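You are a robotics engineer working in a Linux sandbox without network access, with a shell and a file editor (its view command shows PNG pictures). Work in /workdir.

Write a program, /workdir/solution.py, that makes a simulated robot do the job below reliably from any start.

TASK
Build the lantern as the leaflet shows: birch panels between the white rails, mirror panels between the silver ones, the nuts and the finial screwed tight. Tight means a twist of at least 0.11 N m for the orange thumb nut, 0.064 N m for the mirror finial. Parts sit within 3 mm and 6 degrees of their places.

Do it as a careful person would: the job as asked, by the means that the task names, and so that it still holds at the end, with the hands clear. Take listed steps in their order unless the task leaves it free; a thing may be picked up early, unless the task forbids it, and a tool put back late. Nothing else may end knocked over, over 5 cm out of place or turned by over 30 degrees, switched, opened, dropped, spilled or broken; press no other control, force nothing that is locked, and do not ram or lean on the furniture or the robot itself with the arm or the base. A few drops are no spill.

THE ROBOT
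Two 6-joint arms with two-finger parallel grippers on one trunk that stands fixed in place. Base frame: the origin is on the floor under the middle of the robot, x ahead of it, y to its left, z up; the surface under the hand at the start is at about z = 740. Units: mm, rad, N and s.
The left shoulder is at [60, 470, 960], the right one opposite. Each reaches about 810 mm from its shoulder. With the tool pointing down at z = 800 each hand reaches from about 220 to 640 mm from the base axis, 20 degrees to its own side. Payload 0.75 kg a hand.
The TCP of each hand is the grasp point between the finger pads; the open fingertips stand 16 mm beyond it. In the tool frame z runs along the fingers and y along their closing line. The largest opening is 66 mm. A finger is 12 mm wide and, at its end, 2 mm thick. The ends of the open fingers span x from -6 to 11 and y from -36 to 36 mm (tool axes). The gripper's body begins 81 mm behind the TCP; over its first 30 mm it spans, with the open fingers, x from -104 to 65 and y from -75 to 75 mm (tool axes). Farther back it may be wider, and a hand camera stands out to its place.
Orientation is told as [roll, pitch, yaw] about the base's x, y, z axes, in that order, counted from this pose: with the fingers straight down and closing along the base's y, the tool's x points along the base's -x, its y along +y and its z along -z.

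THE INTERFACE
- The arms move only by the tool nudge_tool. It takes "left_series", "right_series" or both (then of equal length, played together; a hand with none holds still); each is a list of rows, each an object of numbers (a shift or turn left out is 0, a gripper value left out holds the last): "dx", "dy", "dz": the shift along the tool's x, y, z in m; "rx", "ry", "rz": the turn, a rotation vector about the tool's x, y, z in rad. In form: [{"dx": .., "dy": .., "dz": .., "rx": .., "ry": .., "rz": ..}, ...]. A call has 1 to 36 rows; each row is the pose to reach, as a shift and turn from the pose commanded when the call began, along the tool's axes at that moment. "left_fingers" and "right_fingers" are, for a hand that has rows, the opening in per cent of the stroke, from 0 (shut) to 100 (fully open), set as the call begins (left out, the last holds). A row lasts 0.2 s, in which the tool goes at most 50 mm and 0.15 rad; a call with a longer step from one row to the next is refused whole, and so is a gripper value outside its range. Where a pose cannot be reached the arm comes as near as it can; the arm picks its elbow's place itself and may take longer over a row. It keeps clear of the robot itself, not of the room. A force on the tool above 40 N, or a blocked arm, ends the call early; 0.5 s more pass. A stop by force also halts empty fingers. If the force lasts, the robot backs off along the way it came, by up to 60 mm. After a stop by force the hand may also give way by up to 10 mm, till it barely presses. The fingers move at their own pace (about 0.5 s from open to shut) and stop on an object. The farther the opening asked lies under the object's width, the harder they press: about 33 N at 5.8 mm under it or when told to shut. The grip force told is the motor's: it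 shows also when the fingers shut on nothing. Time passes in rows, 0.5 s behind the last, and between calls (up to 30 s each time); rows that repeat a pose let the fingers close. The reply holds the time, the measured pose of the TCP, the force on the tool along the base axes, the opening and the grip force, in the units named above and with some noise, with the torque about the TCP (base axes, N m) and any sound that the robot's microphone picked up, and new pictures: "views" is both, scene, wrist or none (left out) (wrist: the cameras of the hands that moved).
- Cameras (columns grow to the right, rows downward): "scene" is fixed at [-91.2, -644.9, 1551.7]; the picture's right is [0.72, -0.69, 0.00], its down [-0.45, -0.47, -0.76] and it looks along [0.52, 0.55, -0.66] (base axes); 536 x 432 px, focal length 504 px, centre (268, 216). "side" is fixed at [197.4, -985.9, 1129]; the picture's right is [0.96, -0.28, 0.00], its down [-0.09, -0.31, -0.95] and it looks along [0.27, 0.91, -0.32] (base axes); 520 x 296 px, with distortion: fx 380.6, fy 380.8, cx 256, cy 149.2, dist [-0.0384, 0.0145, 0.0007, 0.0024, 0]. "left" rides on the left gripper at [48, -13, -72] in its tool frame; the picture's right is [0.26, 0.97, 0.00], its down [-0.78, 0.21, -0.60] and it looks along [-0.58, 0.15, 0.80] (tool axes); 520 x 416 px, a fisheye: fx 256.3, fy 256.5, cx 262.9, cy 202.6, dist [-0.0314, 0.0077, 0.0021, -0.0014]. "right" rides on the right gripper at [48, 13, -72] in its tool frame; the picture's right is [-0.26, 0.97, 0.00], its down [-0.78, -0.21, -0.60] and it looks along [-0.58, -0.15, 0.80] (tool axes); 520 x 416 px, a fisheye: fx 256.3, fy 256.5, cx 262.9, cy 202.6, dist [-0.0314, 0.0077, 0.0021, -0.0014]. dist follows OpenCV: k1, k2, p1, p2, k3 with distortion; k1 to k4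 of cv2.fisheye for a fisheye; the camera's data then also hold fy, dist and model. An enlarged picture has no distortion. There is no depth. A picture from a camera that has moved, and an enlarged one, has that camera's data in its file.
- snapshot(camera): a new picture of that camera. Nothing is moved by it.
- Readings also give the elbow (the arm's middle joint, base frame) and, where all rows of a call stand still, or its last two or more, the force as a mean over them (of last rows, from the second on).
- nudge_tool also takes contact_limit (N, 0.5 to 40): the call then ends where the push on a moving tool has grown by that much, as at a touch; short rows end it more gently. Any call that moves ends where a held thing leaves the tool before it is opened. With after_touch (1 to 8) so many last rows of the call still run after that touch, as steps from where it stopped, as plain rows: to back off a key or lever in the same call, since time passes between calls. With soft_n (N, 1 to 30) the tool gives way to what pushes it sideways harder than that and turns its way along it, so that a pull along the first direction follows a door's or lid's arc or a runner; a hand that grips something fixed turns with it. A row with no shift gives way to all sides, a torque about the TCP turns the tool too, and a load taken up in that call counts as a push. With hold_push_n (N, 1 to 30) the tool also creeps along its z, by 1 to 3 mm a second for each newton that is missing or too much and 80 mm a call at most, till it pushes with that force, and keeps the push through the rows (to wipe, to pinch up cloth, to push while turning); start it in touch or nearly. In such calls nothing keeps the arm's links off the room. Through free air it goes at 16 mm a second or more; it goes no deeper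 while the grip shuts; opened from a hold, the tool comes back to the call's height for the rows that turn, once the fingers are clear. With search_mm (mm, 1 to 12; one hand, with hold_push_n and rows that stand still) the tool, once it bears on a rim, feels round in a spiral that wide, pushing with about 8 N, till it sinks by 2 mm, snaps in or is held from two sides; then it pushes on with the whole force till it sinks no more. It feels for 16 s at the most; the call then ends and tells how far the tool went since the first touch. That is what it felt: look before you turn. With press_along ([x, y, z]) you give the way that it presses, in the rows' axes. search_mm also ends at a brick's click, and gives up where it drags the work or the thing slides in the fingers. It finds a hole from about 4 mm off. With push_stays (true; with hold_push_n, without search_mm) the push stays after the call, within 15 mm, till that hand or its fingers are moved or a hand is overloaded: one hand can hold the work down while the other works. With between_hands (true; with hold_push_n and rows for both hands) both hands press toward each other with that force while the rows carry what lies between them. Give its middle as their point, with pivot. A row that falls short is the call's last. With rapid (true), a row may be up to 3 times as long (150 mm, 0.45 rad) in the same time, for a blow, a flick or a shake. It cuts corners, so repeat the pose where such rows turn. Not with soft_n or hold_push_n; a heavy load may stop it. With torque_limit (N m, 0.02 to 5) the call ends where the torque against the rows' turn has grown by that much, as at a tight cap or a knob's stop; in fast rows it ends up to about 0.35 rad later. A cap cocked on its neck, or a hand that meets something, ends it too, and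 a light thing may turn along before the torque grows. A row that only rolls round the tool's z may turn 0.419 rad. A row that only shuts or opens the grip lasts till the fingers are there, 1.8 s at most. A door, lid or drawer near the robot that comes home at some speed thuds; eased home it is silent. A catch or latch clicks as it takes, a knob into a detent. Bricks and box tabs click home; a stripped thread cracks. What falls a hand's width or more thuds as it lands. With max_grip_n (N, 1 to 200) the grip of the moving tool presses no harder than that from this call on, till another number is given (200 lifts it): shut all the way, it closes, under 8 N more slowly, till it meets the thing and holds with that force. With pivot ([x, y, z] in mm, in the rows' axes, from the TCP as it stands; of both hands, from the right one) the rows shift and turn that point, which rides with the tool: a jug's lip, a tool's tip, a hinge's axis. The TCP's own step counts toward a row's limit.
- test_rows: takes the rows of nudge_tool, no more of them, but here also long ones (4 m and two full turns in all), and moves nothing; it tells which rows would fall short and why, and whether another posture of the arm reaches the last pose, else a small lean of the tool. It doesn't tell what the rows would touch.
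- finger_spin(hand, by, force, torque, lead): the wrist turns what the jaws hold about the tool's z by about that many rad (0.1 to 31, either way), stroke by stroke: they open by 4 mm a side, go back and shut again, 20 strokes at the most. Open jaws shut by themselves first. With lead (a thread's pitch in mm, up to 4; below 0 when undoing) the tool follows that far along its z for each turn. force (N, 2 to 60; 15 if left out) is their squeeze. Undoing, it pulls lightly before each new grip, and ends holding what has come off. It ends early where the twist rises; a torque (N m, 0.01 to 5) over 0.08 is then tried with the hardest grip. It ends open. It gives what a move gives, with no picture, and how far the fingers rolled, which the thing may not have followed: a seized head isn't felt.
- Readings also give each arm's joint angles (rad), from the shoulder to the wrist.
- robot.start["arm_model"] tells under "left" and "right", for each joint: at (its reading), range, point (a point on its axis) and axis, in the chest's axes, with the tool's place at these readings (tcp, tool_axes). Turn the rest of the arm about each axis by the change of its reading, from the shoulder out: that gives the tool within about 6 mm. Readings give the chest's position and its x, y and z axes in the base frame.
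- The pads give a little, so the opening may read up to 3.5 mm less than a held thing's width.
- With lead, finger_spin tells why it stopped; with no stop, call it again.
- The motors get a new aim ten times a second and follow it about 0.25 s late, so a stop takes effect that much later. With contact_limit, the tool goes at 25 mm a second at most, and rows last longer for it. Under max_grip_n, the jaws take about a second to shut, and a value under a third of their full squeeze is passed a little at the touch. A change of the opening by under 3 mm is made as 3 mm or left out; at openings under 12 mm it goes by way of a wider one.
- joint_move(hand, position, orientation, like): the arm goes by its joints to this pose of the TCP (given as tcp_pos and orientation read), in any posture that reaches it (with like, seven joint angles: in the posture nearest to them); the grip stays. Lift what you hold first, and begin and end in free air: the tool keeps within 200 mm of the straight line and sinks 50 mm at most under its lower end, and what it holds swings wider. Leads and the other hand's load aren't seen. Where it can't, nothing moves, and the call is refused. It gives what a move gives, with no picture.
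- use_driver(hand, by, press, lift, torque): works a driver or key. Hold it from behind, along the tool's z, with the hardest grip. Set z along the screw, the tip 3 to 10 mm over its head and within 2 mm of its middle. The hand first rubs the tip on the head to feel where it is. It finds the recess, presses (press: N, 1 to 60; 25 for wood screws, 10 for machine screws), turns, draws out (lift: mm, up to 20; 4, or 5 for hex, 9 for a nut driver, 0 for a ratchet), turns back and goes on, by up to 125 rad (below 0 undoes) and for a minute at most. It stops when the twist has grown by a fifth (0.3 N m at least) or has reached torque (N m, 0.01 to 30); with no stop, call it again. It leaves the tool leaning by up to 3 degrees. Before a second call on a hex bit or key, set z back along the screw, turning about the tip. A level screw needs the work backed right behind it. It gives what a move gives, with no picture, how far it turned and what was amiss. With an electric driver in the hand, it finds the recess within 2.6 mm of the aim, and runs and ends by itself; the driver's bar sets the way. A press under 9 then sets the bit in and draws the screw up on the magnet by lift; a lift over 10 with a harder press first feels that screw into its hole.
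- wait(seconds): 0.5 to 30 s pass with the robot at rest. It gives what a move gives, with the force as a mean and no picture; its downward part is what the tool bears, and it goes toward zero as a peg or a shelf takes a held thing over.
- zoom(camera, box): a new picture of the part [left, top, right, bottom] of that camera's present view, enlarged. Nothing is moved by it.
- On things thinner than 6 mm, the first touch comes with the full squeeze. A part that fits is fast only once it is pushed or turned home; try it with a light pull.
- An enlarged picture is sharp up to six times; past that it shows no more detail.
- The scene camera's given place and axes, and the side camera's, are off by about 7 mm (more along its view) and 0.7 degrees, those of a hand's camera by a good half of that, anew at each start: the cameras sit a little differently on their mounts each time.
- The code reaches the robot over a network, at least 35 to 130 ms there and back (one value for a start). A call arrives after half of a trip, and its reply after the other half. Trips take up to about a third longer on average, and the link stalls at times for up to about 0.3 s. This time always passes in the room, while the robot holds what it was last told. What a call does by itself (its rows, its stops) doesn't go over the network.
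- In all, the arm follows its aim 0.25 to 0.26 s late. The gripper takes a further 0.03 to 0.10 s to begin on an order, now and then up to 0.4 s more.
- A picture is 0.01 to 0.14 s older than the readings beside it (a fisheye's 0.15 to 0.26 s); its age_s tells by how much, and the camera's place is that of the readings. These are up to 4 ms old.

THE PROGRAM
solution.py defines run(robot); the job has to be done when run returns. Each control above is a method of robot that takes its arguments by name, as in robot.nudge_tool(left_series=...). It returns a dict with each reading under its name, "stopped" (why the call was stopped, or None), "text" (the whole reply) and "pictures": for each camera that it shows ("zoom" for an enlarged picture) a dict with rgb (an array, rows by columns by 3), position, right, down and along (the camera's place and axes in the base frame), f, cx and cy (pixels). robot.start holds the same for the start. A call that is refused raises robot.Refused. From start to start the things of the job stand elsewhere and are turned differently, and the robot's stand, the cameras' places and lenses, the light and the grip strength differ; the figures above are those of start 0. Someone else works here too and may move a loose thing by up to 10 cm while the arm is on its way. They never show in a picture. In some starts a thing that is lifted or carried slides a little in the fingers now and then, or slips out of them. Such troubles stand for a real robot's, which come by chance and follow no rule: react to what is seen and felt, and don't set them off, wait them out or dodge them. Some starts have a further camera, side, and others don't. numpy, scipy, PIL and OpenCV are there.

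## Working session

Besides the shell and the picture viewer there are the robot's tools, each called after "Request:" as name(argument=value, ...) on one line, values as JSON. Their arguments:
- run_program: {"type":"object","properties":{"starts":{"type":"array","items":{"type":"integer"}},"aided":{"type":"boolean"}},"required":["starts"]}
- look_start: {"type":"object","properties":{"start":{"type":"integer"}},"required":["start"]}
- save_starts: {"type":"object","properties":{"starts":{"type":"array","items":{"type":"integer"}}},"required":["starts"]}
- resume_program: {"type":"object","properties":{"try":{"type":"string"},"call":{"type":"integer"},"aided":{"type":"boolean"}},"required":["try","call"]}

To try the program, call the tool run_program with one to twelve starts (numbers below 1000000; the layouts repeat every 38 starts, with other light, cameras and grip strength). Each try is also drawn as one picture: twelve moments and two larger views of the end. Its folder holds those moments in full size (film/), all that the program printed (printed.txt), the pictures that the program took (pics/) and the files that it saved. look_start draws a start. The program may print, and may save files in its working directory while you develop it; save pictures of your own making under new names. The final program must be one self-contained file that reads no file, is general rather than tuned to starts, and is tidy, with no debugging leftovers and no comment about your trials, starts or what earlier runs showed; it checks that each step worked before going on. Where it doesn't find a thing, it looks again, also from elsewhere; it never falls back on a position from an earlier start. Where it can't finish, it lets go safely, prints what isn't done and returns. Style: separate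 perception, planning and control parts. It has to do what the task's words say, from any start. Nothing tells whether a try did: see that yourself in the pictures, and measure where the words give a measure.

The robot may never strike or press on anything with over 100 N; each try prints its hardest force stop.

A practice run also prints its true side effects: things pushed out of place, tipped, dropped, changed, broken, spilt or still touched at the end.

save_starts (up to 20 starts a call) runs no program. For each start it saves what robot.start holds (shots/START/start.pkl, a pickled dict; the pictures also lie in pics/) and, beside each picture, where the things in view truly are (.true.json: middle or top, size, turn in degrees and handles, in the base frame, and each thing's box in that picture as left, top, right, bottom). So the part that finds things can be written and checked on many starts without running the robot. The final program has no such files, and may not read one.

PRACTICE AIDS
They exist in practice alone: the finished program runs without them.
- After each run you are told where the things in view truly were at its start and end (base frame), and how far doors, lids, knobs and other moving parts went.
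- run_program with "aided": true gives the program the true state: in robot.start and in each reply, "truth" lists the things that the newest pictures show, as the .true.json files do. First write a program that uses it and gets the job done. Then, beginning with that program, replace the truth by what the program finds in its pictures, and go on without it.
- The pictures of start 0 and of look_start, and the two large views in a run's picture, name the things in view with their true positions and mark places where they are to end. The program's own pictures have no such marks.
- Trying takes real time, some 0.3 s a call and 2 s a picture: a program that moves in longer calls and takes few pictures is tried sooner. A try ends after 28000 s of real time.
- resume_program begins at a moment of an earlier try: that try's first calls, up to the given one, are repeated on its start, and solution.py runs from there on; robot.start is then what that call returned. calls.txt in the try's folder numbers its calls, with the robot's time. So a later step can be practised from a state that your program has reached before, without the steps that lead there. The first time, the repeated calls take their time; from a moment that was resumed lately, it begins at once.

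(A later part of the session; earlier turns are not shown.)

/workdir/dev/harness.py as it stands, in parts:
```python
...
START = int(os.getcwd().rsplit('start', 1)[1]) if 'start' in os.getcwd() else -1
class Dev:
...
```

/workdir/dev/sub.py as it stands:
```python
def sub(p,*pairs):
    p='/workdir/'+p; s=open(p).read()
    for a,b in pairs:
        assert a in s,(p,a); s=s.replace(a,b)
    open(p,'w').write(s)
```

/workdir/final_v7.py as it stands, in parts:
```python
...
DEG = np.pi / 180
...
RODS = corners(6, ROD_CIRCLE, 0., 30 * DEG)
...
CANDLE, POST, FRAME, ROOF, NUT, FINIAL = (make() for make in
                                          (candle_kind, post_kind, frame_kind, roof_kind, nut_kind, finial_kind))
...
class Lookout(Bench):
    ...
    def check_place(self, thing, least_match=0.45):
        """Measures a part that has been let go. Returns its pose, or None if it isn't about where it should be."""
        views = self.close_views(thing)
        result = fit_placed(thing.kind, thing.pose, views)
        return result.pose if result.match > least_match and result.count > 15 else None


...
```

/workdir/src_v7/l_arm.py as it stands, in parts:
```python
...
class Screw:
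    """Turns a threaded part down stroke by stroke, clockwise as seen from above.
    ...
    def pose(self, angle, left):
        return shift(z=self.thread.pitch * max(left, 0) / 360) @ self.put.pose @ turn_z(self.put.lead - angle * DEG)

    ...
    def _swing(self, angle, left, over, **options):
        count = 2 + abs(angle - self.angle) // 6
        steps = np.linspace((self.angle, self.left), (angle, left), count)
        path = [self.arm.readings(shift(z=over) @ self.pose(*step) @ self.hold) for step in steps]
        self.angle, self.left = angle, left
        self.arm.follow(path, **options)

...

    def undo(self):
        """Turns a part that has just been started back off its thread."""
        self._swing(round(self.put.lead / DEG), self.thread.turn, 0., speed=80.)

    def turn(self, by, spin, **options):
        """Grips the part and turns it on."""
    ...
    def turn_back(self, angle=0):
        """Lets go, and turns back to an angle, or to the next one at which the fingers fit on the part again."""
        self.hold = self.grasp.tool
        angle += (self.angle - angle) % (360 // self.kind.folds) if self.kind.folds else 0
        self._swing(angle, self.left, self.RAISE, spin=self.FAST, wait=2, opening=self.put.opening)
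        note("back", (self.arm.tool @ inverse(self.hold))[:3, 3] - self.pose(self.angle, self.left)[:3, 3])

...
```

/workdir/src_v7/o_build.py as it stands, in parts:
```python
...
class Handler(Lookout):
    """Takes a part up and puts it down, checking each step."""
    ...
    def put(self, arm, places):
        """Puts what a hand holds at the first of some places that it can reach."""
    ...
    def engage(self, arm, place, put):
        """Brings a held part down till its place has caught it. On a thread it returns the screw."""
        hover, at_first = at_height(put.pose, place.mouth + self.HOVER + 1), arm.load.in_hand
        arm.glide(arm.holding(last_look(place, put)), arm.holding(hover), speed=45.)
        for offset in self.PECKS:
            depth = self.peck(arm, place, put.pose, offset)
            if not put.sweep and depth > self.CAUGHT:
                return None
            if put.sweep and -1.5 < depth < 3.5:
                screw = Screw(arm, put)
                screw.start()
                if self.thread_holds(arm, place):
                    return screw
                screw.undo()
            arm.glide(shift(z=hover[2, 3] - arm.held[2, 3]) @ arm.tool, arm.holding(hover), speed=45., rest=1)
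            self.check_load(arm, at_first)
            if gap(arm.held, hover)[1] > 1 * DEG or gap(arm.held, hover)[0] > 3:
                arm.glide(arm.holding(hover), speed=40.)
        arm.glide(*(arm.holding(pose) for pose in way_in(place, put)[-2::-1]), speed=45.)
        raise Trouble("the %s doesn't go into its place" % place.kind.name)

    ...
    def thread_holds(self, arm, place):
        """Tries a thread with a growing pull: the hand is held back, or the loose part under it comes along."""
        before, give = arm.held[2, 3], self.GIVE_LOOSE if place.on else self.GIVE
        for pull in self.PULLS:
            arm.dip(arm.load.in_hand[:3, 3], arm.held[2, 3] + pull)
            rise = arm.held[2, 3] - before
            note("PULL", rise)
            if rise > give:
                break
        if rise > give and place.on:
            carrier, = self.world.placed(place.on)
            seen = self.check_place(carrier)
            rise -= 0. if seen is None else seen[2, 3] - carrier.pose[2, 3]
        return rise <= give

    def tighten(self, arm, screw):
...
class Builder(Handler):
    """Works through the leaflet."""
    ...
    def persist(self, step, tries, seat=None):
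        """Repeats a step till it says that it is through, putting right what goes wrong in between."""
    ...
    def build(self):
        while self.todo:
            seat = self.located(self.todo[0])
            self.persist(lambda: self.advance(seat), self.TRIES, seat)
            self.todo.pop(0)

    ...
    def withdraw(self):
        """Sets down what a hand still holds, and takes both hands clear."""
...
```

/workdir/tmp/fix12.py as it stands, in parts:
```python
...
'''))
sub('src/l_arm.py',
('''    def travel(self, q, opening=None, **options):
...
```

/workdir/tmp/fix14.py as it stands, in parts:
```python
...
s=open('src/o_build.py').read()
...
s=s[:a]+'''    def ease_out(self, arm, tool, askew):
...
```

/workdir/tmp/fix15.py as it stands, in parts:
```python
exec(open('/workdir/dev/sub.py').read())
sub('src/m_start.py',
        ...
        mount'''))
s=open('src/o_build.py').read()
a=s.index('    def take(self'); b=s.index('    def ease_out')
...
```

```bash
cd /workdir; for r in runs/023_start{208,21,22,23,233,24,25,26,27,392}/log.txt runs/02[456]*/log.txt; do if grep -q "PULL" $r; then echo "== $r"; grep -E "PECK (nut|finial)|PULL|placed roof|TROUBLE" $r | awk '/PECK/{s=$0; gsub(/ +/," ",s); printf "\n   %s", substr(s,1,70); p=1; next} /PULL/{printf " | %s", $NF; next} /placed roof/{s=$0; gsub(/ +/," ",s); if(p) printf " [%s]", substr(s,12,55); next} {if(p) printf "\n   !! %s",$0}'; echo; fi; done | cut -c1-170 | grep -v '^$' | head -90; grep -n "def fit_placed" -B2 -A22 src/*.py | cut -d- -f2- | cut -c1-160; sed -n 95,177p src/k_control.py
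```

```text
== runs/023_start208/log.txt
    649 886.1 PECK nut (0, 0) [3.63 0.49 0.06] [-1.66 3.09 -4.35] | 2.68 | 16.42
    664 902.9 PECK nut (0, 0) [ 1.65 -1.18 0.81] [-0.68 1.57 -2.21] | 10.67
    677 918.5 PECK nut (-1.5, 0) [ 0.42 0.58 -0.36] [-0.56 1.55 -1.56] | 3.23 | 10.00
    698 940.1 PECK nut (1.3, 0) [ 6.71 -1.49 0.28] [-0.36 1.68 -4.95]
    713 953.0 PECK nut (-0.7, 1.3) [ 1.43 -0.21 -0.51] [-0.08 3.5 -2.8 ] | 1.87 | 9.40
    734 974.4 PECK nut (-0.7, -1.3) [ 4.24 -4.07 9.08] [-1.1 3.21 -3.89]
    740 979.9 PECK nut (0.7, 1.3) [ 3.43 -1.33 8.54] [-1.63 0.67 0.63]
    758 994.4 PECK nut (0.7, -1.3) [ 3.39 -3.23 9.76] [-2.91 1.72 -0.51]
   !!  763  999.0 TROUBLE the nut doesn't go into its place
    815 1081.8 PECK nut (0, 0) [ 1.54 -1.37 9.16] [-0.38 -0.2 0.27]
    832 1095.5 PECK nut (0, 0) [ 3.34 -0.86 10.47] [ 0.15 -0.47 -0.82]
    846 1106.7 PECK nut (-1.5, 0) [ 1.48 -0.43 8.52] [-1.07 -0.75 -0.08]
    863 1120.6 PECK nut (1.3, 0) [ 0.69 -7.19 10.35] [-1.05 1.81 -0.61]
    877 1132.5 PECK nut (-0.7, 1.3) [1.26 0.35 9.05] [-0.89 0.53 -0.33]
    894 1145.9 PECK nut (-0.7, -1.3) [2.91 2.01 9.16] [-0.99 0.64 -1.02]
    912 1160.7 PECK nut (0.7, 1.3) [ 1.74 -3.16 9. ] [-0.49 1.55 -0.39]
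    930 1175.0 PECK nut (0.7, -1.3) [ 0.76 -5.73 9.35] [-1.04 0.53 -1.11]
   !!  935 1179.3 TROUBLE the nut doesn't go into its place
    948 1191.2 PECK nut (0, 0) [-0.24 -6.65 9.88] [-0.22 -0.19 -0.23]
    966 1205.3 PECK nut (0, 0) [-2.7 0.66 1.82] [ 0.05 1.02 -1.98]
   !!  973 1211.7 TROUBLE the nut slipped out of the fingers
   1013 1266.8 PECK nut (0, 0) [ 6.77 -4.63 18.54] [ 4.61 -5.24 -4.01]
   1022 1275.4 PECK nut (0, 0) [-0.77 -0.82 -0.63] [ 0.2 1.43 -0.12] | 4.28 | 9.95
   1030 1287.2 PECK nut (-1.5, 0) [-1.23 -0.78 -1.96] [0.56 1.16 0.04] | 2.51 | 4.41 | 7.42
   1040 1300.0 PECK nut (1.3, 0) [-0.44 -2.29 -5.75] [0.41 0.97 0.26]
   1051 1309.5 PECK nut (-0.7, 1.3) [-0.56 0.52 -6.02] [0.55 1. 0.79]
   1057 1315.4 PECK nut (-0.7, -1.3) [-2.5 -0.96 -6.26] [ 0.67 1.52 -0.13
   1069 1325.9 PECK nut (0.7, 1.3) [-0.83 1.34 -7.75] [0.39 1.07 0.67]
   1080 1335.9 PECK nut (0.7, -1.3) [-1.02 -1.88 -5.38] [ 0.35 1.14 -0.16
   !! 1085 1340.7 TROUBLE the nut doesn't go into its place
   1104 1357.2 PECK nut (0, 0) [-0.11 -0.45 -4.86] [0.25 0.91 0.37]
   1116 1367.7 PECK nut (0, 0) [-1.17 -0.23 -5.43] [0.1 0.95 0.77]
   1123 1374.0 PECK nut (-1.5, 0) [-3.26 1.11 -7.43] [0.3 1.94 0.24]
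   1139 1387.5 PECK nut (1.3, 0) [-0.52 -0.37 -6.58] [-0.81 1.47 0.51]
   1157 1403.0 PECK nut (-0.7, 1.3) [-4.9 -0.25 -5.88] [-0.69 1.02 0.81]
   1168 1413.3 PECK nut (-0.7, -1.3) [-2.15 -1.16 -8.89] [-0.2 2.11 0.31]
   1178 1422.6 PECK nut (0.7, 1.3) [ 1.17 1.17 -2.55] [0.04 1.41 0.11]
   !! 1178 1422.6 TROUBLE a pose is out of reach
   !! 1205 1473.4 TROUBLE the nut has moved
== runs/023_start21/log.txt
    506 704.0 PECK nut (0, 0) [-0.39 -0.24 -0.64] [ 0.06 0.64 -0.15] | -0.09 | 0.01 | -0.05
    612 953.0 PECK nut (0, 0) [-0.32 0.77 -0.47] [ 0.03 1.02 -0.15] | 0.14 | 0.20 | 0.68
    685 1116.4 PECK nut (0, 0) [-1.32 0.13 -1.5 ] [ 0.13 1. -0.43] | 0.65 | 0.84 | 0.93 [ placed roof 0.95 234 [ 0.45 -0.63 -0.48 -0.15 -0.13 0.]
    808 1373.1 PECK finial (0, 0) [-0.13 -0.01 -1.09] [0.46 0.81 0.65] | 2.63 [ placed roof 0.78 247 [-0.13 -0.29 2.8 0.51 -0.41 -0.5 ]
== runs/023_start22/log.txt
    537 779.5 PECK nut (0, 0) [-0.3 0.49 -0.24] [-0.05 0.29 0.43] | -0.09 | -0.03 | -0.09
    648 1041.3 PECK nut (0, 0) [-0.72 -0.51 0.09] [-0.2 0.52 -0.26] | 0.19 | 0.34 | 0.29
    726 1201.3 PECK nut (0, 0) [-0.06 0.87 -0.39] [0.53 0.52 0.01] | -0.11 | 0.01 | 0.18 [ placed roof 0.87 234 [ 0.73 -0.3 0.03 -0.33 0.14 -0.19]
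    849 1445.0 PECK finial (0, 0) [-1.03 0.36 -1.26] [-0.27 1.17 -0.45] | 1.75 | 4.54 [ placed roof 0.75 252 [-0.5 -0.76 4.5 -0.09 -0.14 0.06]]
== runs/023_start23/log.txt
    553 807.1 PECK nut (0, 0) [ 0.52 0.36 -0.2 ] [0.1 0.37 0.63] | 0.21 | 0.20 | 0.55
   !!  632 1031.3 TROUBLE the nut isn't where it was
    689 1129.4 PECK nut (0, 0) [-0.45 0.17 0.42] [ 0.05 1.43 -0.16] | 0.32 | 0.82 | 1.23
    770 1294.0 PECK nut (0, 0) [-1.26 -0.13 -0.32] [-0.25 -0.66 0.02] | 0.01 | -0.06 | 0.06 [ placed roof 0.87 249 [-0.17 -0.38 -0.34 0.02 0.11 -0.0]
    892 1535.1 PECK finial (0, 0) [-0.62 -0.36 -0.69] [-0.06 1.75 1.25] | 0.67 | 2.04 | 7.39 [ placed roof 0.79 250 [ 0.8 0.4 7.37 -0.11 -0.31 0.18] ]
== runs/023_start233/log.txt
    692 912.7 PECK nut (0, 0) [ 0.48 0.51 -0.73] [-0.45 0.69 -0.1 ] | 1.20 | 1.54 | 1.47
    835 1238.1 PECK nut (0, 0) [ 0.42 1.48 -0.23] [ 0.38 1.02 -0.56] | 0.21 | 0.22 | 0.44
    911 1429.8 PECK nut (0, 0) [-0.66 -0.44 -1.14] [ 0.25 0.74 -0.83] | 0.41 | 0.42 | 0.41 [ placed roof 0.90 237 [-0.12 -0.62 -0.23 0.12 0.03 -0.2]
   1047 1682.1 PECK finial (0, 0) [ 0. -0.17 -0.82] [-0.42 0.9 0.68] | 1.46 | 3.17 [ placed roof 0.61 248 [ 0.36 0.82 3.14 0.03 -0.72 1.02]]
== runs/023_start24/log.txt
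    545 792.3 PECK nut (0, 0) [ 0. 0.45 -1.1 ] [0.25 0.69 0.41] | 0.35 | 0.61 | 0.67
    666 1051.8 PECK nut (0, 0) [ 0.71 -0.17 -1.03] [ 1.16 -0.63 1.72] | 0.47 | 0.51 | 0.72
    754 1238.8 PECK nut (0, 0) [-0.29 0.65 -0.28] [-0.03 0.79 0.33] | -0.01 | 0.16 | 0.24 [ placed roof 0.87 249 [-0.05 -0.58 -0.12 0.1 0.12 -0.1 ]
    852 1440.0 PECK finial (0, 0) [ 0.63 1.2 -0.51] [0.23 0.53 0.36] | 1.32 | 5.94 [ placed roof 0.81 248 [ 0.37 -0.19 5.66 -0.11 -0.23 0.0]
== runs/023_start25/log.txt
    599 831.9 PECK nut (0, 0) [ 1.31 0.32 -0.35] [ 0.41 0.78 -0.35] | -0.24 | 0.02 | 0.77
    702 1063.3 PECK nut (0, 0) [ 0.23 -0.32 0.99] [ 0.21 0.82 -0.08] | 4.65 | 6.93
    713 1076.9 PECK nut (0, 0) [-0.06 -0.78 0.77] [0.18 0.64 0.17] | 3.84 | 6.92
    722 1089.1 PECK nut (-1.5, 0) [ 0.75 1.07 -0.32] [0.13 0.97 0.15] | -0.09 | 0.18 | 0.67
    800 1270.1 PECK nut (0, 0) [-0.43 0.17 -0.8 ] [-0.15 1.07 0.43] | 0.26 | 0.22 | 0.36 [ placed roof 0.92 240 [ 0.08 -0.91 -0.31 -0.15 -0.09 -0]
    930 1518.8 PECK finial (0, 0) [-0.69 0.15 -0.99] [0.84 1.5 0.39] | 4.63 [ placed roof 0.79 247 [-0.15 -0.96 4.98 0.07 -0.07 0.44]
== runs/023_start26/log.txt
    550 768.1 PECK nut (0, 0) [-0.42 -0.5 -0.45] [ 0.22 0.82 -0.57] | 0.01 | 0.17 | 0.19
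    659 986.4 PECK nut (0, 0) [ 0.31 -0.71 0.55] [0.27 0.8 0.14] | 3.90 | 7.60
    671 1001.7 PECK nut (0, 0) [ 0.56 0.75 -1.04] [ 0.29 1.34 -0.25] | 0.01 | 0.46 | 1.23
    751 1175.6 PECK nut (0, 0) [-0.5 0.23 -1.35] [ 0.24 1.42 -0.25] | 0.06 | -0.27 | 0.07 [ placed roof 0.82 248 [ 0.16 -0.28 -0.45 -0.16 -0.19 -0]
    871 1409.7 PECK finial (0, 0) [ 0.07 0.06 -0.99] [-0.35 1.65 -0.36] | 1.74 | 5.55 [ placed roof 0.79 259 [-0.3 0.1 5.29 0.33 0.11 -0.01] []
== runs/023_start27/log.txt
    544 728.1 PECK nut (0, 0) [-0.3 -0.05 0.01] [ 0.03 0.75 -0.35] | 0.27 | 0.88 | 1.17
   !!  606  890.9 TROUBLE the nut isn't where it was
    661 977.9 PECK nut (0, 0) [-0.82 0.03 -0.09] [-0.13 1.1 0.14] | 0.17 | 0.20 | 0.64
    745 1144.6 PECK nut (0, 0) [ 0.04 -0.78 -0.64] [-1.62 2.37 2.39] | -0.26 | -0.20 | -0.13 [ placed roof 0.94 230 [ 0.39 -0.69 -0.34 -0.18 0. 0.19]]
    880 1413.1 PECK finial (0, 0) [-0.41 0.05 -1.07] [0.73 0.58 0.38] | 5.80 [ placed roof 0.67 245 [-0.16 -0.79 5.44 -0.3 -0.44 -0.1]
== runs/023_start392/log.txt
    577 848.2 PECK nut (0, 0) [-0.01 0.45 -0.47] [-0.18 0.71 0.37] | 0.07 | 2.79 | 2.56
   !!  648 1029.2 TROUBLE the nut slipped out of the fingers
   !!  671 1075.1 TROUBLE the nut slipped out of the fingers
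   !!  685 1105.9 TROUBLE the nut has moved
395-
396-
src/g_finding.py:397:def fit_placed(kind, guess, views):
398-    """Fits a part that was put in a place; it may have stuck higher up."""
399-    cov = spread((1, 1, 2), 1.5)
400-    result = fit(kind, guess, cov, views)
401-    if result.match < 0.7:
402-        result = fit_again(result, kind, [shift(z=rise) @ guess for rise in (0, 5, 10, 15)], 3 * cov, views)
403-    return result
            reply = self.link.call("joint_move", hand=self.side, position=aim[:3, 3].tolist(),
                                   orientation=np.array(orientation).tolist(), like=np.insert(q, 2, 0).tolist())
        except Trouble:
            return
        self._rest_at(q)
        self.sure = not reply["stopped"]

    def timed(self, path, speed, spin):
        """One posture a row along a path, gently gaining and losing speed."""
        path = np.array([self.goal] + list(path))
        path = np.vstack([path[:1]] + [np.linspace(a, b, 2 + int(np.abs(b - a).max() / 0.08))[1:]
                                       for a, b in zip(path, path[1:])])
        tools = [forward(self.side, q) for q in path]
        steps = np.c_[[gap(a, b) for a, b in zip(tools, tools[1:])], np.abs(np.diff(path, axis=0)).max(1)]
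        limits = np.array([speed, spin, 1.6 * spin]) * self.ROW_TIME
        rows = np.r_[0, np.cumsum((steps / limits).max(1) + 1e-9)]
        for count in itertools.count(max(1, int(rows[-1]))):
            middles = np.arange(count) + 0.5
            paces = np.minimum(1, np.minimum(middles / 1.5, (count - middles) / 2))
            if paces.sum() >= rows[-1]:
                marks = np.cumsum(paces) / paces.sum() * rows[-1]
                return list(np.array([np.interp(marks, rows, column) for column in path.T]).T)

    def _nudge(self, twists, opening=None, **options):
        rows = [dict(zip(("dx", "dy", "dz", "rx", "ry", "rz"), (twist / [1e3, 1e3, 1e3, 1, 1, 1]).tolist()))
                for twist in twists]
        if opening is not None:
            options[self.side + "_fingers"] = float(np.clip(100 * opening / STROKE, 0, 100))
        reply = self.link.call("nudge_tool", **{self.side + "_series": rows}, **options)
        if reply["stopped"]:
            self._rest_at(self.q)
            self.sure = False
        if stopped_by_twist(reply):
            self.command = self.goal  # What the hand holds keeps it from sagging.
        return reply

    def send(self, postures, **options):
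        """Plays one posture a row. Returns the last reply; after a stop the rest is left out."""
        commands = [self.play.command(*pair) for pair in zip([self.goal, *postures], postures)]
        self.goal = postures[-1]
        return self._command(commands, **options)

    def _command(self, commands, **options):
        aims, self.command = [forward(self.side, self.command)], commands[-1]
        for command in commands:
            aim = forward(self.side, command)
            parts = int(max(np.array(gap(aims[-1], aim)) / self.ROW_STEP) / (3 if options.get("rapid") else 1)) + 1
            aims += [blend(aims[-1], aim, part / parts) for part in range(1, parts + 1)]
        while True:
            twists = [to_twist(inverse(aims[0]) @ aim) for aim in aims[1:37]]
            twists = list(itertools.takewhile(lambda twist: np.linalg.norm(twist[3:]) < 2.9, twists))
            reply, aims = self._nudge(twists, **options), aims[len(twists):]
            if reply["stopped"] or len(aims) == 1:
                return reply

    def follow(self, path, speed=220., spin=None, wait=0, rest=0, **options):
        """Follows a path of postures. It may wait for some rows before that, and rest for some after."""
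        spin = spin or min(self.SPIN, speed / 90)
        if spin > self.SPIN:
            options["rapid"] = True
        postures = self.timed(path, speed, spin)
        return self.send([self.goal] * wait + postures + postures[-1:] * rest, **options)

    def work_fingers(self, opening, **options):
        return self._nudge([np.zeros(6)], opening, **options)

    def trim(self, step, rows=1):
        """Turns some joints by a small step from where they are, and lets the others rest.

        A joint that has stuck harder than expected gets its step on top of its last command.
        """
        self.goal, self.play.bearing = self.q + step, np.sign(step)
        expected, further = self.goal - self.play.lag(self.goal), self.command + step
        end = np.where(step * (further - expected) > 0, further, expected)
        slack = np.sign(step) * np.maximum(abs(end - self.command) - abs(step), 0)
        start = np.where(step == 0, end, self.command + slack)
        return self._command(list(np.linspace(start, end, rows + 1)[1:]))

    def relax(self):
        """Takes any push off, by commanding the posture that the arm is in."""
        self.play.bearing[:] = 0
        self.goal = self.q
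        return self.send([self.goal])
```

```bash
cd /workdir; python3 - <<'E'
exec(open('/workdir/dev/sub.py').read())
sub('src/l_arm.py',('''    def undo(self):
        """Turns a part that has just been started back off its thread."""
        self._swing(round(self.put.lead / DEG), self.thread.turn, 0., speed=80.)

''',''))
sub('src/o_build.py',('''                    return screw
                screw.undo()
''','''                    return screw
'''),
('''            seen = self.check_place(carrier)
            rise -= 0. if seen is None else seen[2, 3] - carrier.pose[2, 3]
        return rise <= give
''','''            seen = self.check_place(carrier)
            return seen is None or seen[2, 3] - carrier.pose[2, 3] >= rise - give
        return rise <= give
'''))
E
cat > dev/e18.py <<'E'
# missed thread starts, forced. START < 380: finial on a lantern of three posts; else nuts on the bare rods
Dev.most_wall = 1500; Dev.most_troubles = 5
def main(robot):
    b = Builder(robot); b.persist(b.prepare, 2)
    normal = Handler.PECKS
    def on_long_rod(s): return min(np.linalg.norm(s.pose[:2, 3] - RODS[r, :2]) for r in (0, 2, 4)) < 3
    if START < 380:
        finial = b.todo[-1:]
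        b.todo = [s for s in b.todo if s.kind is POST and on_long_rod(s) or s.kind in (FRAME, ROOF)]
        b.build()
        Handler.PECKS = ((0, 4.2), (0, -3.2)) + normal
        b.todo = finial; b.build(); b.withdraw()
    else:
        Handler.PECKS = ((0, 3.8), (0, -3.)) + normal
        def short(self): self.turn_back(); self.turn(60, 0.6)
        Screw.drive_home = short
        b.todo = [s for s in b.todo if s.kind is NUT]
        b.build(); b.withdraw()
E
./build.sh e18; rm -f tmp/abort; diff <(python3 dev/strip.py tmp/clean8.py; cat tmp/clean8.py) final_v7.py
```

```text
1,4d0
< unused []
< undefined []
< unused imports []
< 2831 lines; long:
2198a2195,2198
>     def undo(self):
>         """Turns a part that has just been started back off its thread."""
>         self._swing(round(self.put.lead / DEG), self.thread.turn, 0., speed=80.)
> 
2640a2641
>                 screw.undo()
2670c2671
<             return seen is None or seen[2, 3] - carrier.pose[2, 3] >= rise - give
---
>             rise -= 0. if seen is None else seen[2, 3] - carrier.pose[2, 3]
```

Request:
run_program(starts=[66,68,41,408,385])

```text
start 66: the program ran to its end; ended at 456 s after 303 calls; force stops 0; side effects: hl finial is still touched; picture: runs/028_start66/film.png
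truly, at the start (base frame, mm): battery candle middle [372.0, 24.0, 787.0], turned 160.0 degrees; silver post middle [365.0, 185.0, 797.0], turned -90.0 degrees; birch panel middle [520.0, 195.0, 797.0], turned -90.0 degrees; silver post middle [365.0, 265.0, 797.0], turned -90.0 degrees; mirror panel middle [605.0, 235.0, 797.0], turned -90.0 degrees; silver post middle [365.0, 345.0, 797.0], turned -90.0 degrees; birch panel middle [520.0, 285.0, 797.0], turned -90.0 degrees; silver post middle [425.0, 225.0, 797.0], turned -90.0 degrees; mirror panel middle [605.0, 325.0, 797.0], turned -90.0 degrees; silver post middle [425.0, 305.0, 797.0], turned -90.0 degrees; birch panel middle [520.0, 375.0, 797.0], turned -90.0 degrees; silver post middle [425.0, 385.0, 797.0], turned -90.0 degrees; mirror panel middle [605.0, 415.0, 797.0], turned -90.0 degrees; top frame middle [555.0, -286.0, 754.0], turned -90.0 degrees; lantern roof middle [550.0, -130.0, 774.0], turned -90.0 degrees; orange thumb nut middle [347.0, -199.0, 760.0], turned 108.0 degrees
truly, at the end (base frame, mm): battery candle middle [372.0, 24.0, 787.0], turned 160.0 degrees; silver post middle [435.0, 2.0, 813.0], turned -140.0 degrees; birch panel middle [520.0, 195.0, 797.0], turned -90.0 degrees; silver post middle [365.0, 265.0, 797.0], turned -90.0 degrees; mirror panel middle [605.0, 235.0, 797.0], turned -90.0 degrees; silver post middle [365.0, 345.0, 797.0], turned -90.0 degrees; birch panel middle [520.0, 285.0, 797.0], turned -90.0 degrees; silver post middle [491.0, 99.0, 813.0], turned -148.0 degrees; mirror panel middle [605.0, 325.0, 797.0], turned -90.0 degrees; silver post middle [547.0, 2.0, 813.0], turned 109.0 degrees; birch panel middle [520.0, 375.0, 797.0], turned -90.0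 degrees; silver post middle [425.0, 385.0, 797.0], turned -90.0 degrees; mirror panel middle [605.0, 415.0, 797.0], turned -90.0 degrees; top frame middle [491.0, 36.0, 866.0], turned 30.0 degrees; lantern roof middle [491.0, 36.0, 888.0], turned -90.0 degrees; orange thumb nut middle [347.0, -199.0, 760.0], turned 108.0 degrees
obot, name)(**arguments)
  File "solution.py", line 2904, in f
    if Dev.troubles > Dev.most_troubles or Dev.t > Dev.most_time or time.time() - Dev.t0 > Dev.most_wall or os.path.exists('/workdir/tmp/abort'): raise Abort()
                                                                                                                                                  ^^^^^^^^^^^^^
<run_path>.Abort

start 68: the program ran to its end; ended at 449 s after 278 calls; force stops 0; side effects: hl finial is still touched; picture: runs/028_start68/film.png
truly, at the start (base frame, mm): battery candle middle [318.0, 71.0, 787.0], turned -162.0 degrees; silver post middle [315.0, 185.0, 797.0], turned -90.0 degrees; birch panel middle [470.0, 195.0, 797.0], turned -90.0 degrees; silver post middle [315.0, 265.0, 797.0], turned -90.0 degrees; mirror panel middle [555.0, 235.0, 797.0], turned -90.0 degrees; silver post middle [315.0, 345.0, 797.0], turned -90.0 degrees; birch panel middle [470.0, 285.0, 797.0], turned -90.0 degrees; silver post middle [375.0, 225.0, 797.0], turned -90.0 degrees; mirror panel middle [555.0, 325.0, 797.0], turned -90.0 degrees; silver post middle [375.0, 305.0, 797.0], turned -90.0 degrees; birch panel middle [470.0, 375.0, 797.0], turned -90.0 degrees; silver post middle [375.0, 385.0, 797.0], turned -90.0 degrees; mirror panel middle [555.0, 415.0, 797.0], turned -90.0 degrees; top frame middle [460.0, -385.0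, 754.0], turned -70.0 degrees; lantern roof middle [525.0, -191.0, 774.0], turned 58.0 degrees; orange thumb nut middle [315.0, -205.0, 760.0], turned -90.0 degrees
truly, at the end (base frame, mm): battery candle middle [318.0, 71.0, 787.0], turned -162.0 degrees; silver post middle [441.0, 101.0, 813.0], turned -92.0 degrees; birch panel middle [470.0, 195.0, 797.0], turned -90.0 degrees; silver post middle [315.0, 265.0, 797.0], turned -90.0 degrees; mirror panel middle [555.0, 235.0, 797.0], turned -90.0 degrees; silver post middle [315.0, 345.0, 797.0], turned -90.0 degrees; birch panel middle [470.0, 285.0, 797.0], turned -90.0 degrees; silver post middle [384.0, 3.0, 813.0], turned -144.0 degrees; mirror panel middle [555.0, 325.0, 797.0], turned -90.0 degrees; silver post middle [497.0, 3.0, 813.0], turned 91.0 degrees; birch panel middle [470.0, 375.0, 797.0], turned -90.0 degrees; silver post middle [375.0, 385.0, 797.0], turned -90.0 degrees; mirror panel middle [555.0, 415.0, 797.0], turned -90.0 degrees; top frame middle [441.0, 34.0, 865.0], turned -91.0 degrees; lantern roof middle [441.0, 36.0, 888.0], turned 148.0 degrees; orange thumb nut middle [315.0, -205.0, 760.0], turned -90.0 degrees
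obot, name)(**arguments)
  File "solution.py", line 2904, in f
    if Dev.troubles > Dev.most_troubles or Dev.t > Dev.most_time or time.time() - Dev.t0 > Dev.most_wall or os.path.exists('/workdir/tmp/abort'): raise Abort()
                                                                                                                                                  ^^^^^^^^^^^^^
<run_path>.Abort

start 41: the program ran to its end; ended at 432 s after 299 calls; force stops 0; side effects: hl finial is still touched; picture: runs/028_start41/film.png
truly, at the start (base frame, mm): battery candle middle [290.0, 61.0, 787.0], turned 87.0 degrees; silver post middle [315.0, 285.0, 797.0], turned -90.0 degrees; birch panel middle [470.0, 295.0, 797.0], turned -90.0 degrees; silver post middle [315.0, 365.0, 797.0], turned -90.0 degrees; mirror panel middle [555.0, 335.0, 797.0], turned -90.0 degrees; silver post middle [315.0, 445.0, 797.0], turned -90.0 degrees; birch panel middle [470.0, 385.0, 797.0], turned -90.0 degrees; silver post middle [375.0, 325.0, 797.0], turned -90.0 degrees; mirror panel middle [555.0, 425.0, 797.0], turned -90.0 degrees; silver post middle [375.0, 405.0, 797.0], turned -90.0 degrees; birch panel middle [470.0, 475.0, 797.0], turned -90.0 degrees; silver post middle [375.0, 485.0, 797.0], turned -90.0 degrees; mirror panel middle [555.0, 515.0, 797.0], turned -90.0 degrees; top frame middle [447.0, -302.0, 754.0], turned 131.0 degrees; lantern roof middle [453.0, -14.0, 774.0], turned -7.0 degrees; orange thumb nut middle [315.0, -105.0, 760.0], turned -90.0 degrees
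truly, at the end (base frame, mm): battery candle middle [290.0, 61.0, 787.0], turned 87.0 degrees; silver post middle [315.0, 285.0, 797.0], turned -90.0 degrees; birch panel middle [470.0, 295.0, 797.0], turned -90.0 degrees; silver post middle [315.0, 365.0, 797.0], turned -90.0 degrees; mirror panel middle [555.0, 335.0, 797.0], turned -90.0 degrees; silver post middle [315.0, 445.0, 797.0], turned -90.0 degrees; birch panel middle [470.0, 385.0, 797.0], turned -90.0 degrees; silver post middle [498.0, 102.0, 813.0], turned -163.0 degrees; mirror panel middle [555.0, 425.0, 797.0], turned -90.0 degrees; silver post middle [441.0, 200.0, 813.0], turned -146.0 degrees; birch panel middle [470.0, 475.0, 797.0], turned -90.0 degrees; silver post middle [385.0, 102.0, 813.0], turned 177.0 degrees; mirror panel middle [555.0, 515.0, 797.0], turned -90.0 degrees; top frame middle [442.0, 133.0, 865.0], turned -90.0 degrees; lantern roof middle [442.0, 134.0, 888.0], turned 28.0 degrees; orange thumb nut middle [315.0, -105.0, 760.0], turned -90.0 degrees
obot, name)(**arguments)
  File "solution.py", line 2904, in f
    if Dev.troubles > Dev.most_troubles or Dev.t > Dev.most_time or time.time() - Dev.t0 > Dev.most_wall or os.path.exists('/workdir/tmp/abort'): raise Abort()
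                                                                                                                                                  ^^^^^^^^^^^^^
<run_path>.Abort

start 408: the program ran to its end; ended at 351 s after 229 calls; force stops 0; side effects: none; picture: runs/028_start408/film.png
truly, at the start (base frame, mm): battery candle middle [372.0, 24.0, 787.0], turned 160.0 degrees; silver post middle [365.0, 185.0, 797.0], turned -90.0 degrees; birch panel middle [520.0, 195.0, 797.0], turned -90.0 degrees; silver post middle [365.0, 265.0, 797.0], turned -90.0 degrees; mirror panel middle [605.0, 235.0, 797.0], turned -90.0 degrees; silver post middle [365.0, 345.0, 797.0], turned -90.0 degrees; birch panel middle [520.0, 285.0, 797.0], turned -90.0 degrees; silver post middle [425.0, 225.0, 797.0], turned -90.0 degrees; mirror panel middle [605.0, 325.0, 797.0], turned -90.0 degrees; silver post middle [425.0, 305.0, 797.0], turned -90.0 degrees; birch panel middle [520.0, 375.0, 797.0], turned -90.0 degrees; silver post middle [425.0, 385.0, 797.0], turned -90.0 degrees; mirror panel middle [605.0, 415.0, 797.0], turned -90.0 degrees; top frame middle [555.0, -286.0, 754.0], turned -90.0 degrees; lantern roof middle [550.0, -130.0, 774.0], turned -90.0 degrees; orange thumb nut middle [347.0, -199.0, 760.0], turned 108.0 degrees
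truly, at the end (base frame, mm): battery candle middle [372.0, 24.0, 787.0], turned 160.0 degrees; silver post middle [365.0, 185.0, 797.0], turned -90.0 degrees; birch panel middle [520.0, 195.0, 797.0], turned -90.0 degrees; silver post middle [365.0, 265.0, 797.0], turned -90.0 degrees; mirror panel middle [605.0, 235.0, 797.0], turned -90.0 degrees; silver post middle [365.0, 345.0, 797.0], turned -90.0 degrees; birch panel middle [520.0, 285.0, 797.0], turned -90.0 degrees; silver post middle [425.0, 225.0, 797.0], turned -90.0 degrees; mirror panel middle [605.0, 325.0, 797.0], turned -90.0 degrees; silver post middle [425.0, 305.0, 797.0], turned -90.0 degrees; birch panel middle [520.0, 375.0, 797.0], turned -90.0 degrees; silver post middle [425.0, 385.0, 797.0], turned -90.0 degrees; mirror panel middle [605.0, 415.0, 797.0], turned -90.0 degrees; top frame middle [555.0, -286.0, 754.0], turned -90.0 degrees; lantern roof middle [550.0, -130.0, 774.0], turned -90.0 degrees; orange thumb nut middle [492.0, 101.0, 886.0], turned -76.0 degrees
The nut is tight, but seems to stand too high.
The nut is tight, but seems to stand too high.
The nut is tight, but seems to stand too high.

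start 385: the program ran to its end; ended at 333 s after 225 calls; force stops 0; side effects: none; picture: runs/028_start385/film.png
truly, at the start (base frame, mm): battery candle middle [411.0, -150.0, 787.0], turned 163.0 degrees; silver post middle [415.0, 185.0, 797.0], turned -90.0 degrees; birch panel middle [570.0, 195.0, 797.0], turned -90.0 degrees; silver post middle [415.0, 265.0, 797.0], turned -90.0 degrees; mirror panel middle [655.0, 235.0, 797.0], turned -90.0 degrees; silver post middle [415.0, 345.0, 797.0], turned -90.0 degrees; birch panel middle [570.0, 285.0, 797.0], turned -90.0 degrees; silver post middle [475.0, 225.0, 797.0], turned -90.0 degrees; mirror panel middle [655.0, 325.0, 797.0], turned -90.0 degrees; silver post middle [475.0, 305.0, 797.0], turned -90.0 degrees; birch panel middle [570.0, 375.0, 797.0], turned -90.0 degrees; silver post middle [475.0, 385.0, 797.0], turned -90.0 degrees; mirror panel middle [655.0, 415.0, 797.0], turned -90.0 degrees; top frame middle [585.0, -382.0, 754.0], turned -60.0 degrees; lantern roof middle [616.0, -198.0, 774.0], turned 4.0 degrees; orange thumb nut middle [415.0, -205.0, 760.0], turned -90.0 degrees
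truly, at the end (base frame, mm): battery candle middle [411.0, -150.0, 787.0], turned 163.0 degrees; silver post middle [415.0, 185.0, 797.0], turned -90.0 degrees; birch panel middle [570.0, 195.0, 797.0], turned -90.0 degrees; silver post middle [415.0, 265.0, 797.0], turned -90.0 degrees; mirror panel middle [655.0, 235.0, 797.0], turned -90.0 degrees; silver post middle [415.0, 345.0, 797.0], turned -90.0 degrees; birch panel middle [570.0, 285.0, 797.0], turned -90.0 degrees; silver post middle [475.0, 225.0, 797.0], turned -90.0 degrees; mirror panel middle [655.0, 325.0, 797.0], turned -90.0 degrees; silver post middle [475.0, 305.0, 797.0], turned -90.0 degrees; birch panel middle [570.0, 375.0, 797.0], turned -90.0 degrees; silver post middle [475.0, 385.0, 797.0], turned -90.0 degrees; mirror panel middle [655.0, 415.0, 797.0], turned -90.0 degrees; top frame middle [585.0, -382.0, 754.0], turned -60.0 degrees; lantern roof middle [616.0, -198.0, 774.0], turned 4.0 degrees; orange thumb nut middle [539.0, 100.0, 886.0], turned 160.0 degrees
The nut is tight, but seems to stand too high.
The nut is tight, but seems to stand too high.
The nut is tight, but seems to stand too high.
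```

```bash
cd /workdir; for r in runs/028_*/log.txt; do echo "== $r"; grep -E "PECK (nut|finial)|PULL|placed roof|TROUBLE" $r | awk '/PECK/{s=$0; gsub(/ +/," ",s); printf "\n   %s", substr(s,1,70); p=1; next} /PULL/{printf " | %s", $NF; next} /placed roof/{s=$0; gsub(/ +/," ",s); if(p) printf " [%s]", substr(s,12,55); next} {if(p) printf "\n   !! %s",$0}'; echo; grep -E "stroke" $r | tail -2; grep CHECKPOINT $r | tail -3; done | cut -c1-170 | grep -v '^$'; uptime; nproc
```

```text
== runs/028_start385/log.txt
    86 146.5 PECK nut (0, 3.8) [ 2.25 3.04 -0.15] [-0.28 1.17 0.09] | 0.62 | 3.30 | 6.17
    145 222.8 PECK nut (0, 3.8) [ 4.24 -1.14 0.39] [-0.09 0.39 0.11] | 6.59 | 7.30
    156 235.9 PECK nut (0, -3.0) [-2.72 -0.86 0.92] [-0.07 0.23 0.21] | 5.73 | 9.97
    168 249.6 PECK nut (0, 0) [ 0.84 0.41 -1.25] [-0.01 1.19 0.11] | 0.51 | 0.74 | 1.52
    210 310.2 PECK nut (0, 3.8) [1.93 3.64 0.11] [-0.19 0.13 1.01] | 4.18 | 2.04 | 2.59
 174  261.1 stroke 60 2010 19.60 0.10 [ 0.31 -1.35  2.04]
 216  321.5 stroke 60 2010 20.40 0.09 [0.18 0.5  0.92]
  99  162.7 CHECKPOINT nut cpu 26.35 wall 527.72
 123  193.1 CHECKPOINT nut cpu 28.98 wall 620.03
 181  266.7 CHECKPOINT nut cpu 31.84 wall 885.66
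== runs/028_start408/log.txt
    84 150.4 PECK nut (0, 3.8) [1.15 4. 0.33] [0.3 0.18 1.04] | 1.43 | 2.15 | 2.45
    141 229.8 PECK nut (0, 3.8) [ 3.24 -0.27 0.63] [-0.32 1.03 0.02] | 3.07 | 9.60
    153 244.2 PECK nut (0, -3.0) [-3.41 0.53 0.47] [-0.32 0.82 -0.35] | 0.00 | 0.77 | 1.32
    188 296.1 PECK nut (0, 3.8) [1.28 3.63 0.32] [0.22 0.73 0.86] | 3.21 | 11.71
    201 311.4 PECK nut (0, -3.0) [ 0.11 -2.89 0.6 ] [-0.22 0.95 -0.37] | 5.92 | 14.33
    214 326.8 PECK nut (0, 0) [-1.4 0.56 -0.78] [-0.13 0.64 0.84] | 1.07 | 1.05 | 1.33
 160  257.6 stroke 60 2010 19.40 0.06 [-1.13  0.56  0.25]
 220  338.7 stroke 60 2010 19.20 0.03 [-0.22  0.99  0.97]
  97  168.1 CHECKPOINT nut cpu 26.84 wall 532.48
 121  200.8 CHECKPOINT nut cpu 29.96 wall 626.33
 167  263.5 CHECKPOINT nut cpu 32.67 wall 870.99
== runs/028_start41/log.txt
    266 378.5 PECK finial (0, 4.2) [ 4.01 -1.11 -0.98] [0.23 1. 0.47] | 6.18 [placed roof 0.75 260 [-1.32 -1.01 0.91 0.15 0.07 -0.23]]
    275 388.4 PECK finial (0, -3.2) [-3.11 0.62 -0.64] [-0.14 1.25 -0.08] | 3.25 [placed roof 0.75 261 [-0.03 -0.23 -0.01 0.21 -0.06 -0.0]
    287 400.8 PECK finial (0, 0) [-0.28 -0.41 -0.1 ] [0.42 0.97 0.18] | 3.71 [placed roof 0.65 255 [ 0.13 -0.08 3.14 0.22 -0.5 -0.12]]
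 292  407.9 stroke 270 1990 24.10 -0.05 [-0.08 -0.31  1.94]
 296  420.8 stroke 270 1720 24.40 -0.02 [-0.41  0.48  0.54]
 190  281.5 CHECKPOINT roof cpu 31.53 wall 892.29
 218  316.6 CHECKPOINT finial cpu 32.98 wall 1002.32
 242  346.9 CHECKPOINT finial cpu 34.76 wall 1098.29
== runs/028_start66/log.txt
    267 404.3 PECK finial (0, 4.2) [ 4.44 -1.33 -0.28] [0.33 0.74 0.41] | 2.11 | 3.89 [placed roof 0.81 252 [-0.16 0.21 -0.54 -0.04 -0.32 0.36]
    282 420.1 PECK finial (0, -3.2) [-3.09 0.88 -0.17] [ 0.7 1.57 -0.17] | 2.49 | 7.86 [placed roof 0.83 256 [-0.23 -0.18 -0.49 -0.01 -0.32 0.3]
    295 434.9 PECK finial (0, 0) [ 0.06 -1.13 -0.57] [0.34 1.23 0.14] | 3.10 [placed roof 0.71 250 [-0.85 -0.81 2.38 -0.08 -0.32 0.57]
 301  447.0 stroke 90 1980 24.20 0.01 [-1.08  0.49  1.29]
 303  456.0 stroke 90 1890 24.20 0.03 [-1.83  0.71  1.18]
 192  304.0 CHECKPOINT roof cpu 33.69 wall 943.81
 220  339.7 CHECKPOINT finial cpu 35.03 wall 1069.56
 246  372.9 CHECKPOINT finial cpu 36.64 wall 1169.02
== runs/028_start68/log.txt
    240 364.7 PECK finial (0, 4.2) [ 1.61 4.05 -0.11] [0.1 0.49 0.85] | 3.30 [placed roof 0.85 256 [-0.26 -0.12 -0.2 -0.01 -0.06 0.07]
    250 375.9 PECK finial (0, -3.2) [-0.18 -4.27 -0.05] [ 0.48 0.39 -0.05 | 6.66 [placed roof 0.87 261 [ 0.23 -0.06 -0.15 -0. -0.06 0.15]]
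    259 386.6 PECK finial (0, 0) [ 0.9 -0.14 -0.09] [0.35 0.63 0.47] | 1.80 | 4.87 [placed roof 0.77 253 [ 0.77 -0.24 4.68 0.12 0.14 0.42] ]
 276  440.8 stroke 90 1530 24.40 0.08 [-0.09 -0.11  0.47]
 278  449.1 stroke 90 1440 24.10 0.00 [ 0.11 -0.15  0.45]
 153  242.1 CHECKPOINT frame cpu 28.87 wall 692.90
 185  284.3 CHECKPOINT roof cpu 31.55 wall 831.34
 216  325.5 CHECKPOINT finial cpu 33.00 wall 947.72
 05:57:37 up 1 day,  7:32,  0 users,  load average: 0.05, 0.05, 0.09
2
```

```bash
cd /workdir; python3 dev/strip.py solution.py; cp solution.py final_v8.py; rm -rf src_v8; cp -r src src_v8; python3 -c "exec(open('solution.py').read()); print('ok')"; grep -nE "note\(|keep\(|checkpoint|Dev\.|open\(|truth|TODO|undo\b" solution.py; diff final_v7.py solution.py; head -30 solution.py
```

```text
unused []
undefined []
unused imports []
2831 lines; long:
ok
2195,2198d2194
<     def undo(self):
<         """Turns a part that has just been started back off its thread."""
<         self._swing(round(self.put.lead / DEG), self.thread.turn, 0., speed=80.)
< 
2641d2636
<                 screw.undo()
2671c2666
<             rise -= 0. if seen is None else seen[2, 3] - carrier.pose[2, 3]
---
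>             return seen is None or seen[2, 3] - carrier.pose[2, 3] >= rise - give
"""Builds the lantern with two soft arms and their hand cameras.

The file has five parts: geometry, models (of the robot and of the kit),
perception, planning and control; the job itself is at the end.
Units are mm, rad, N and s. A pose is a 4 x 4 matrix; a twist is a shift and a
rotation vector in a pose's own axes.
"""
import copy
import itertools
from collections import Counter, namedtuple

import cv2
import numpy as np
from scipy.ndimage import gaussian_filter1d, maximum_filter
from scipy.spatial import ConvexHull

DEG = np.pi / 180


# ======================================================================
# Geometry
# ======================================================================

def shift(x=0., y=0., z=0.):
    return np.array([[1., 0, 0, x], [0, 1, 0, y], [0, 0, 1, z], [0, 0, 0, 1]])


def turn_x(angle):
    c, s = np.cos(angle), np.sin(angle)
    return np.array([[1., 0, 0, 0], [0, c, -s, 0], [0, s, c, 0], [0, 0, 0, 1]])
```

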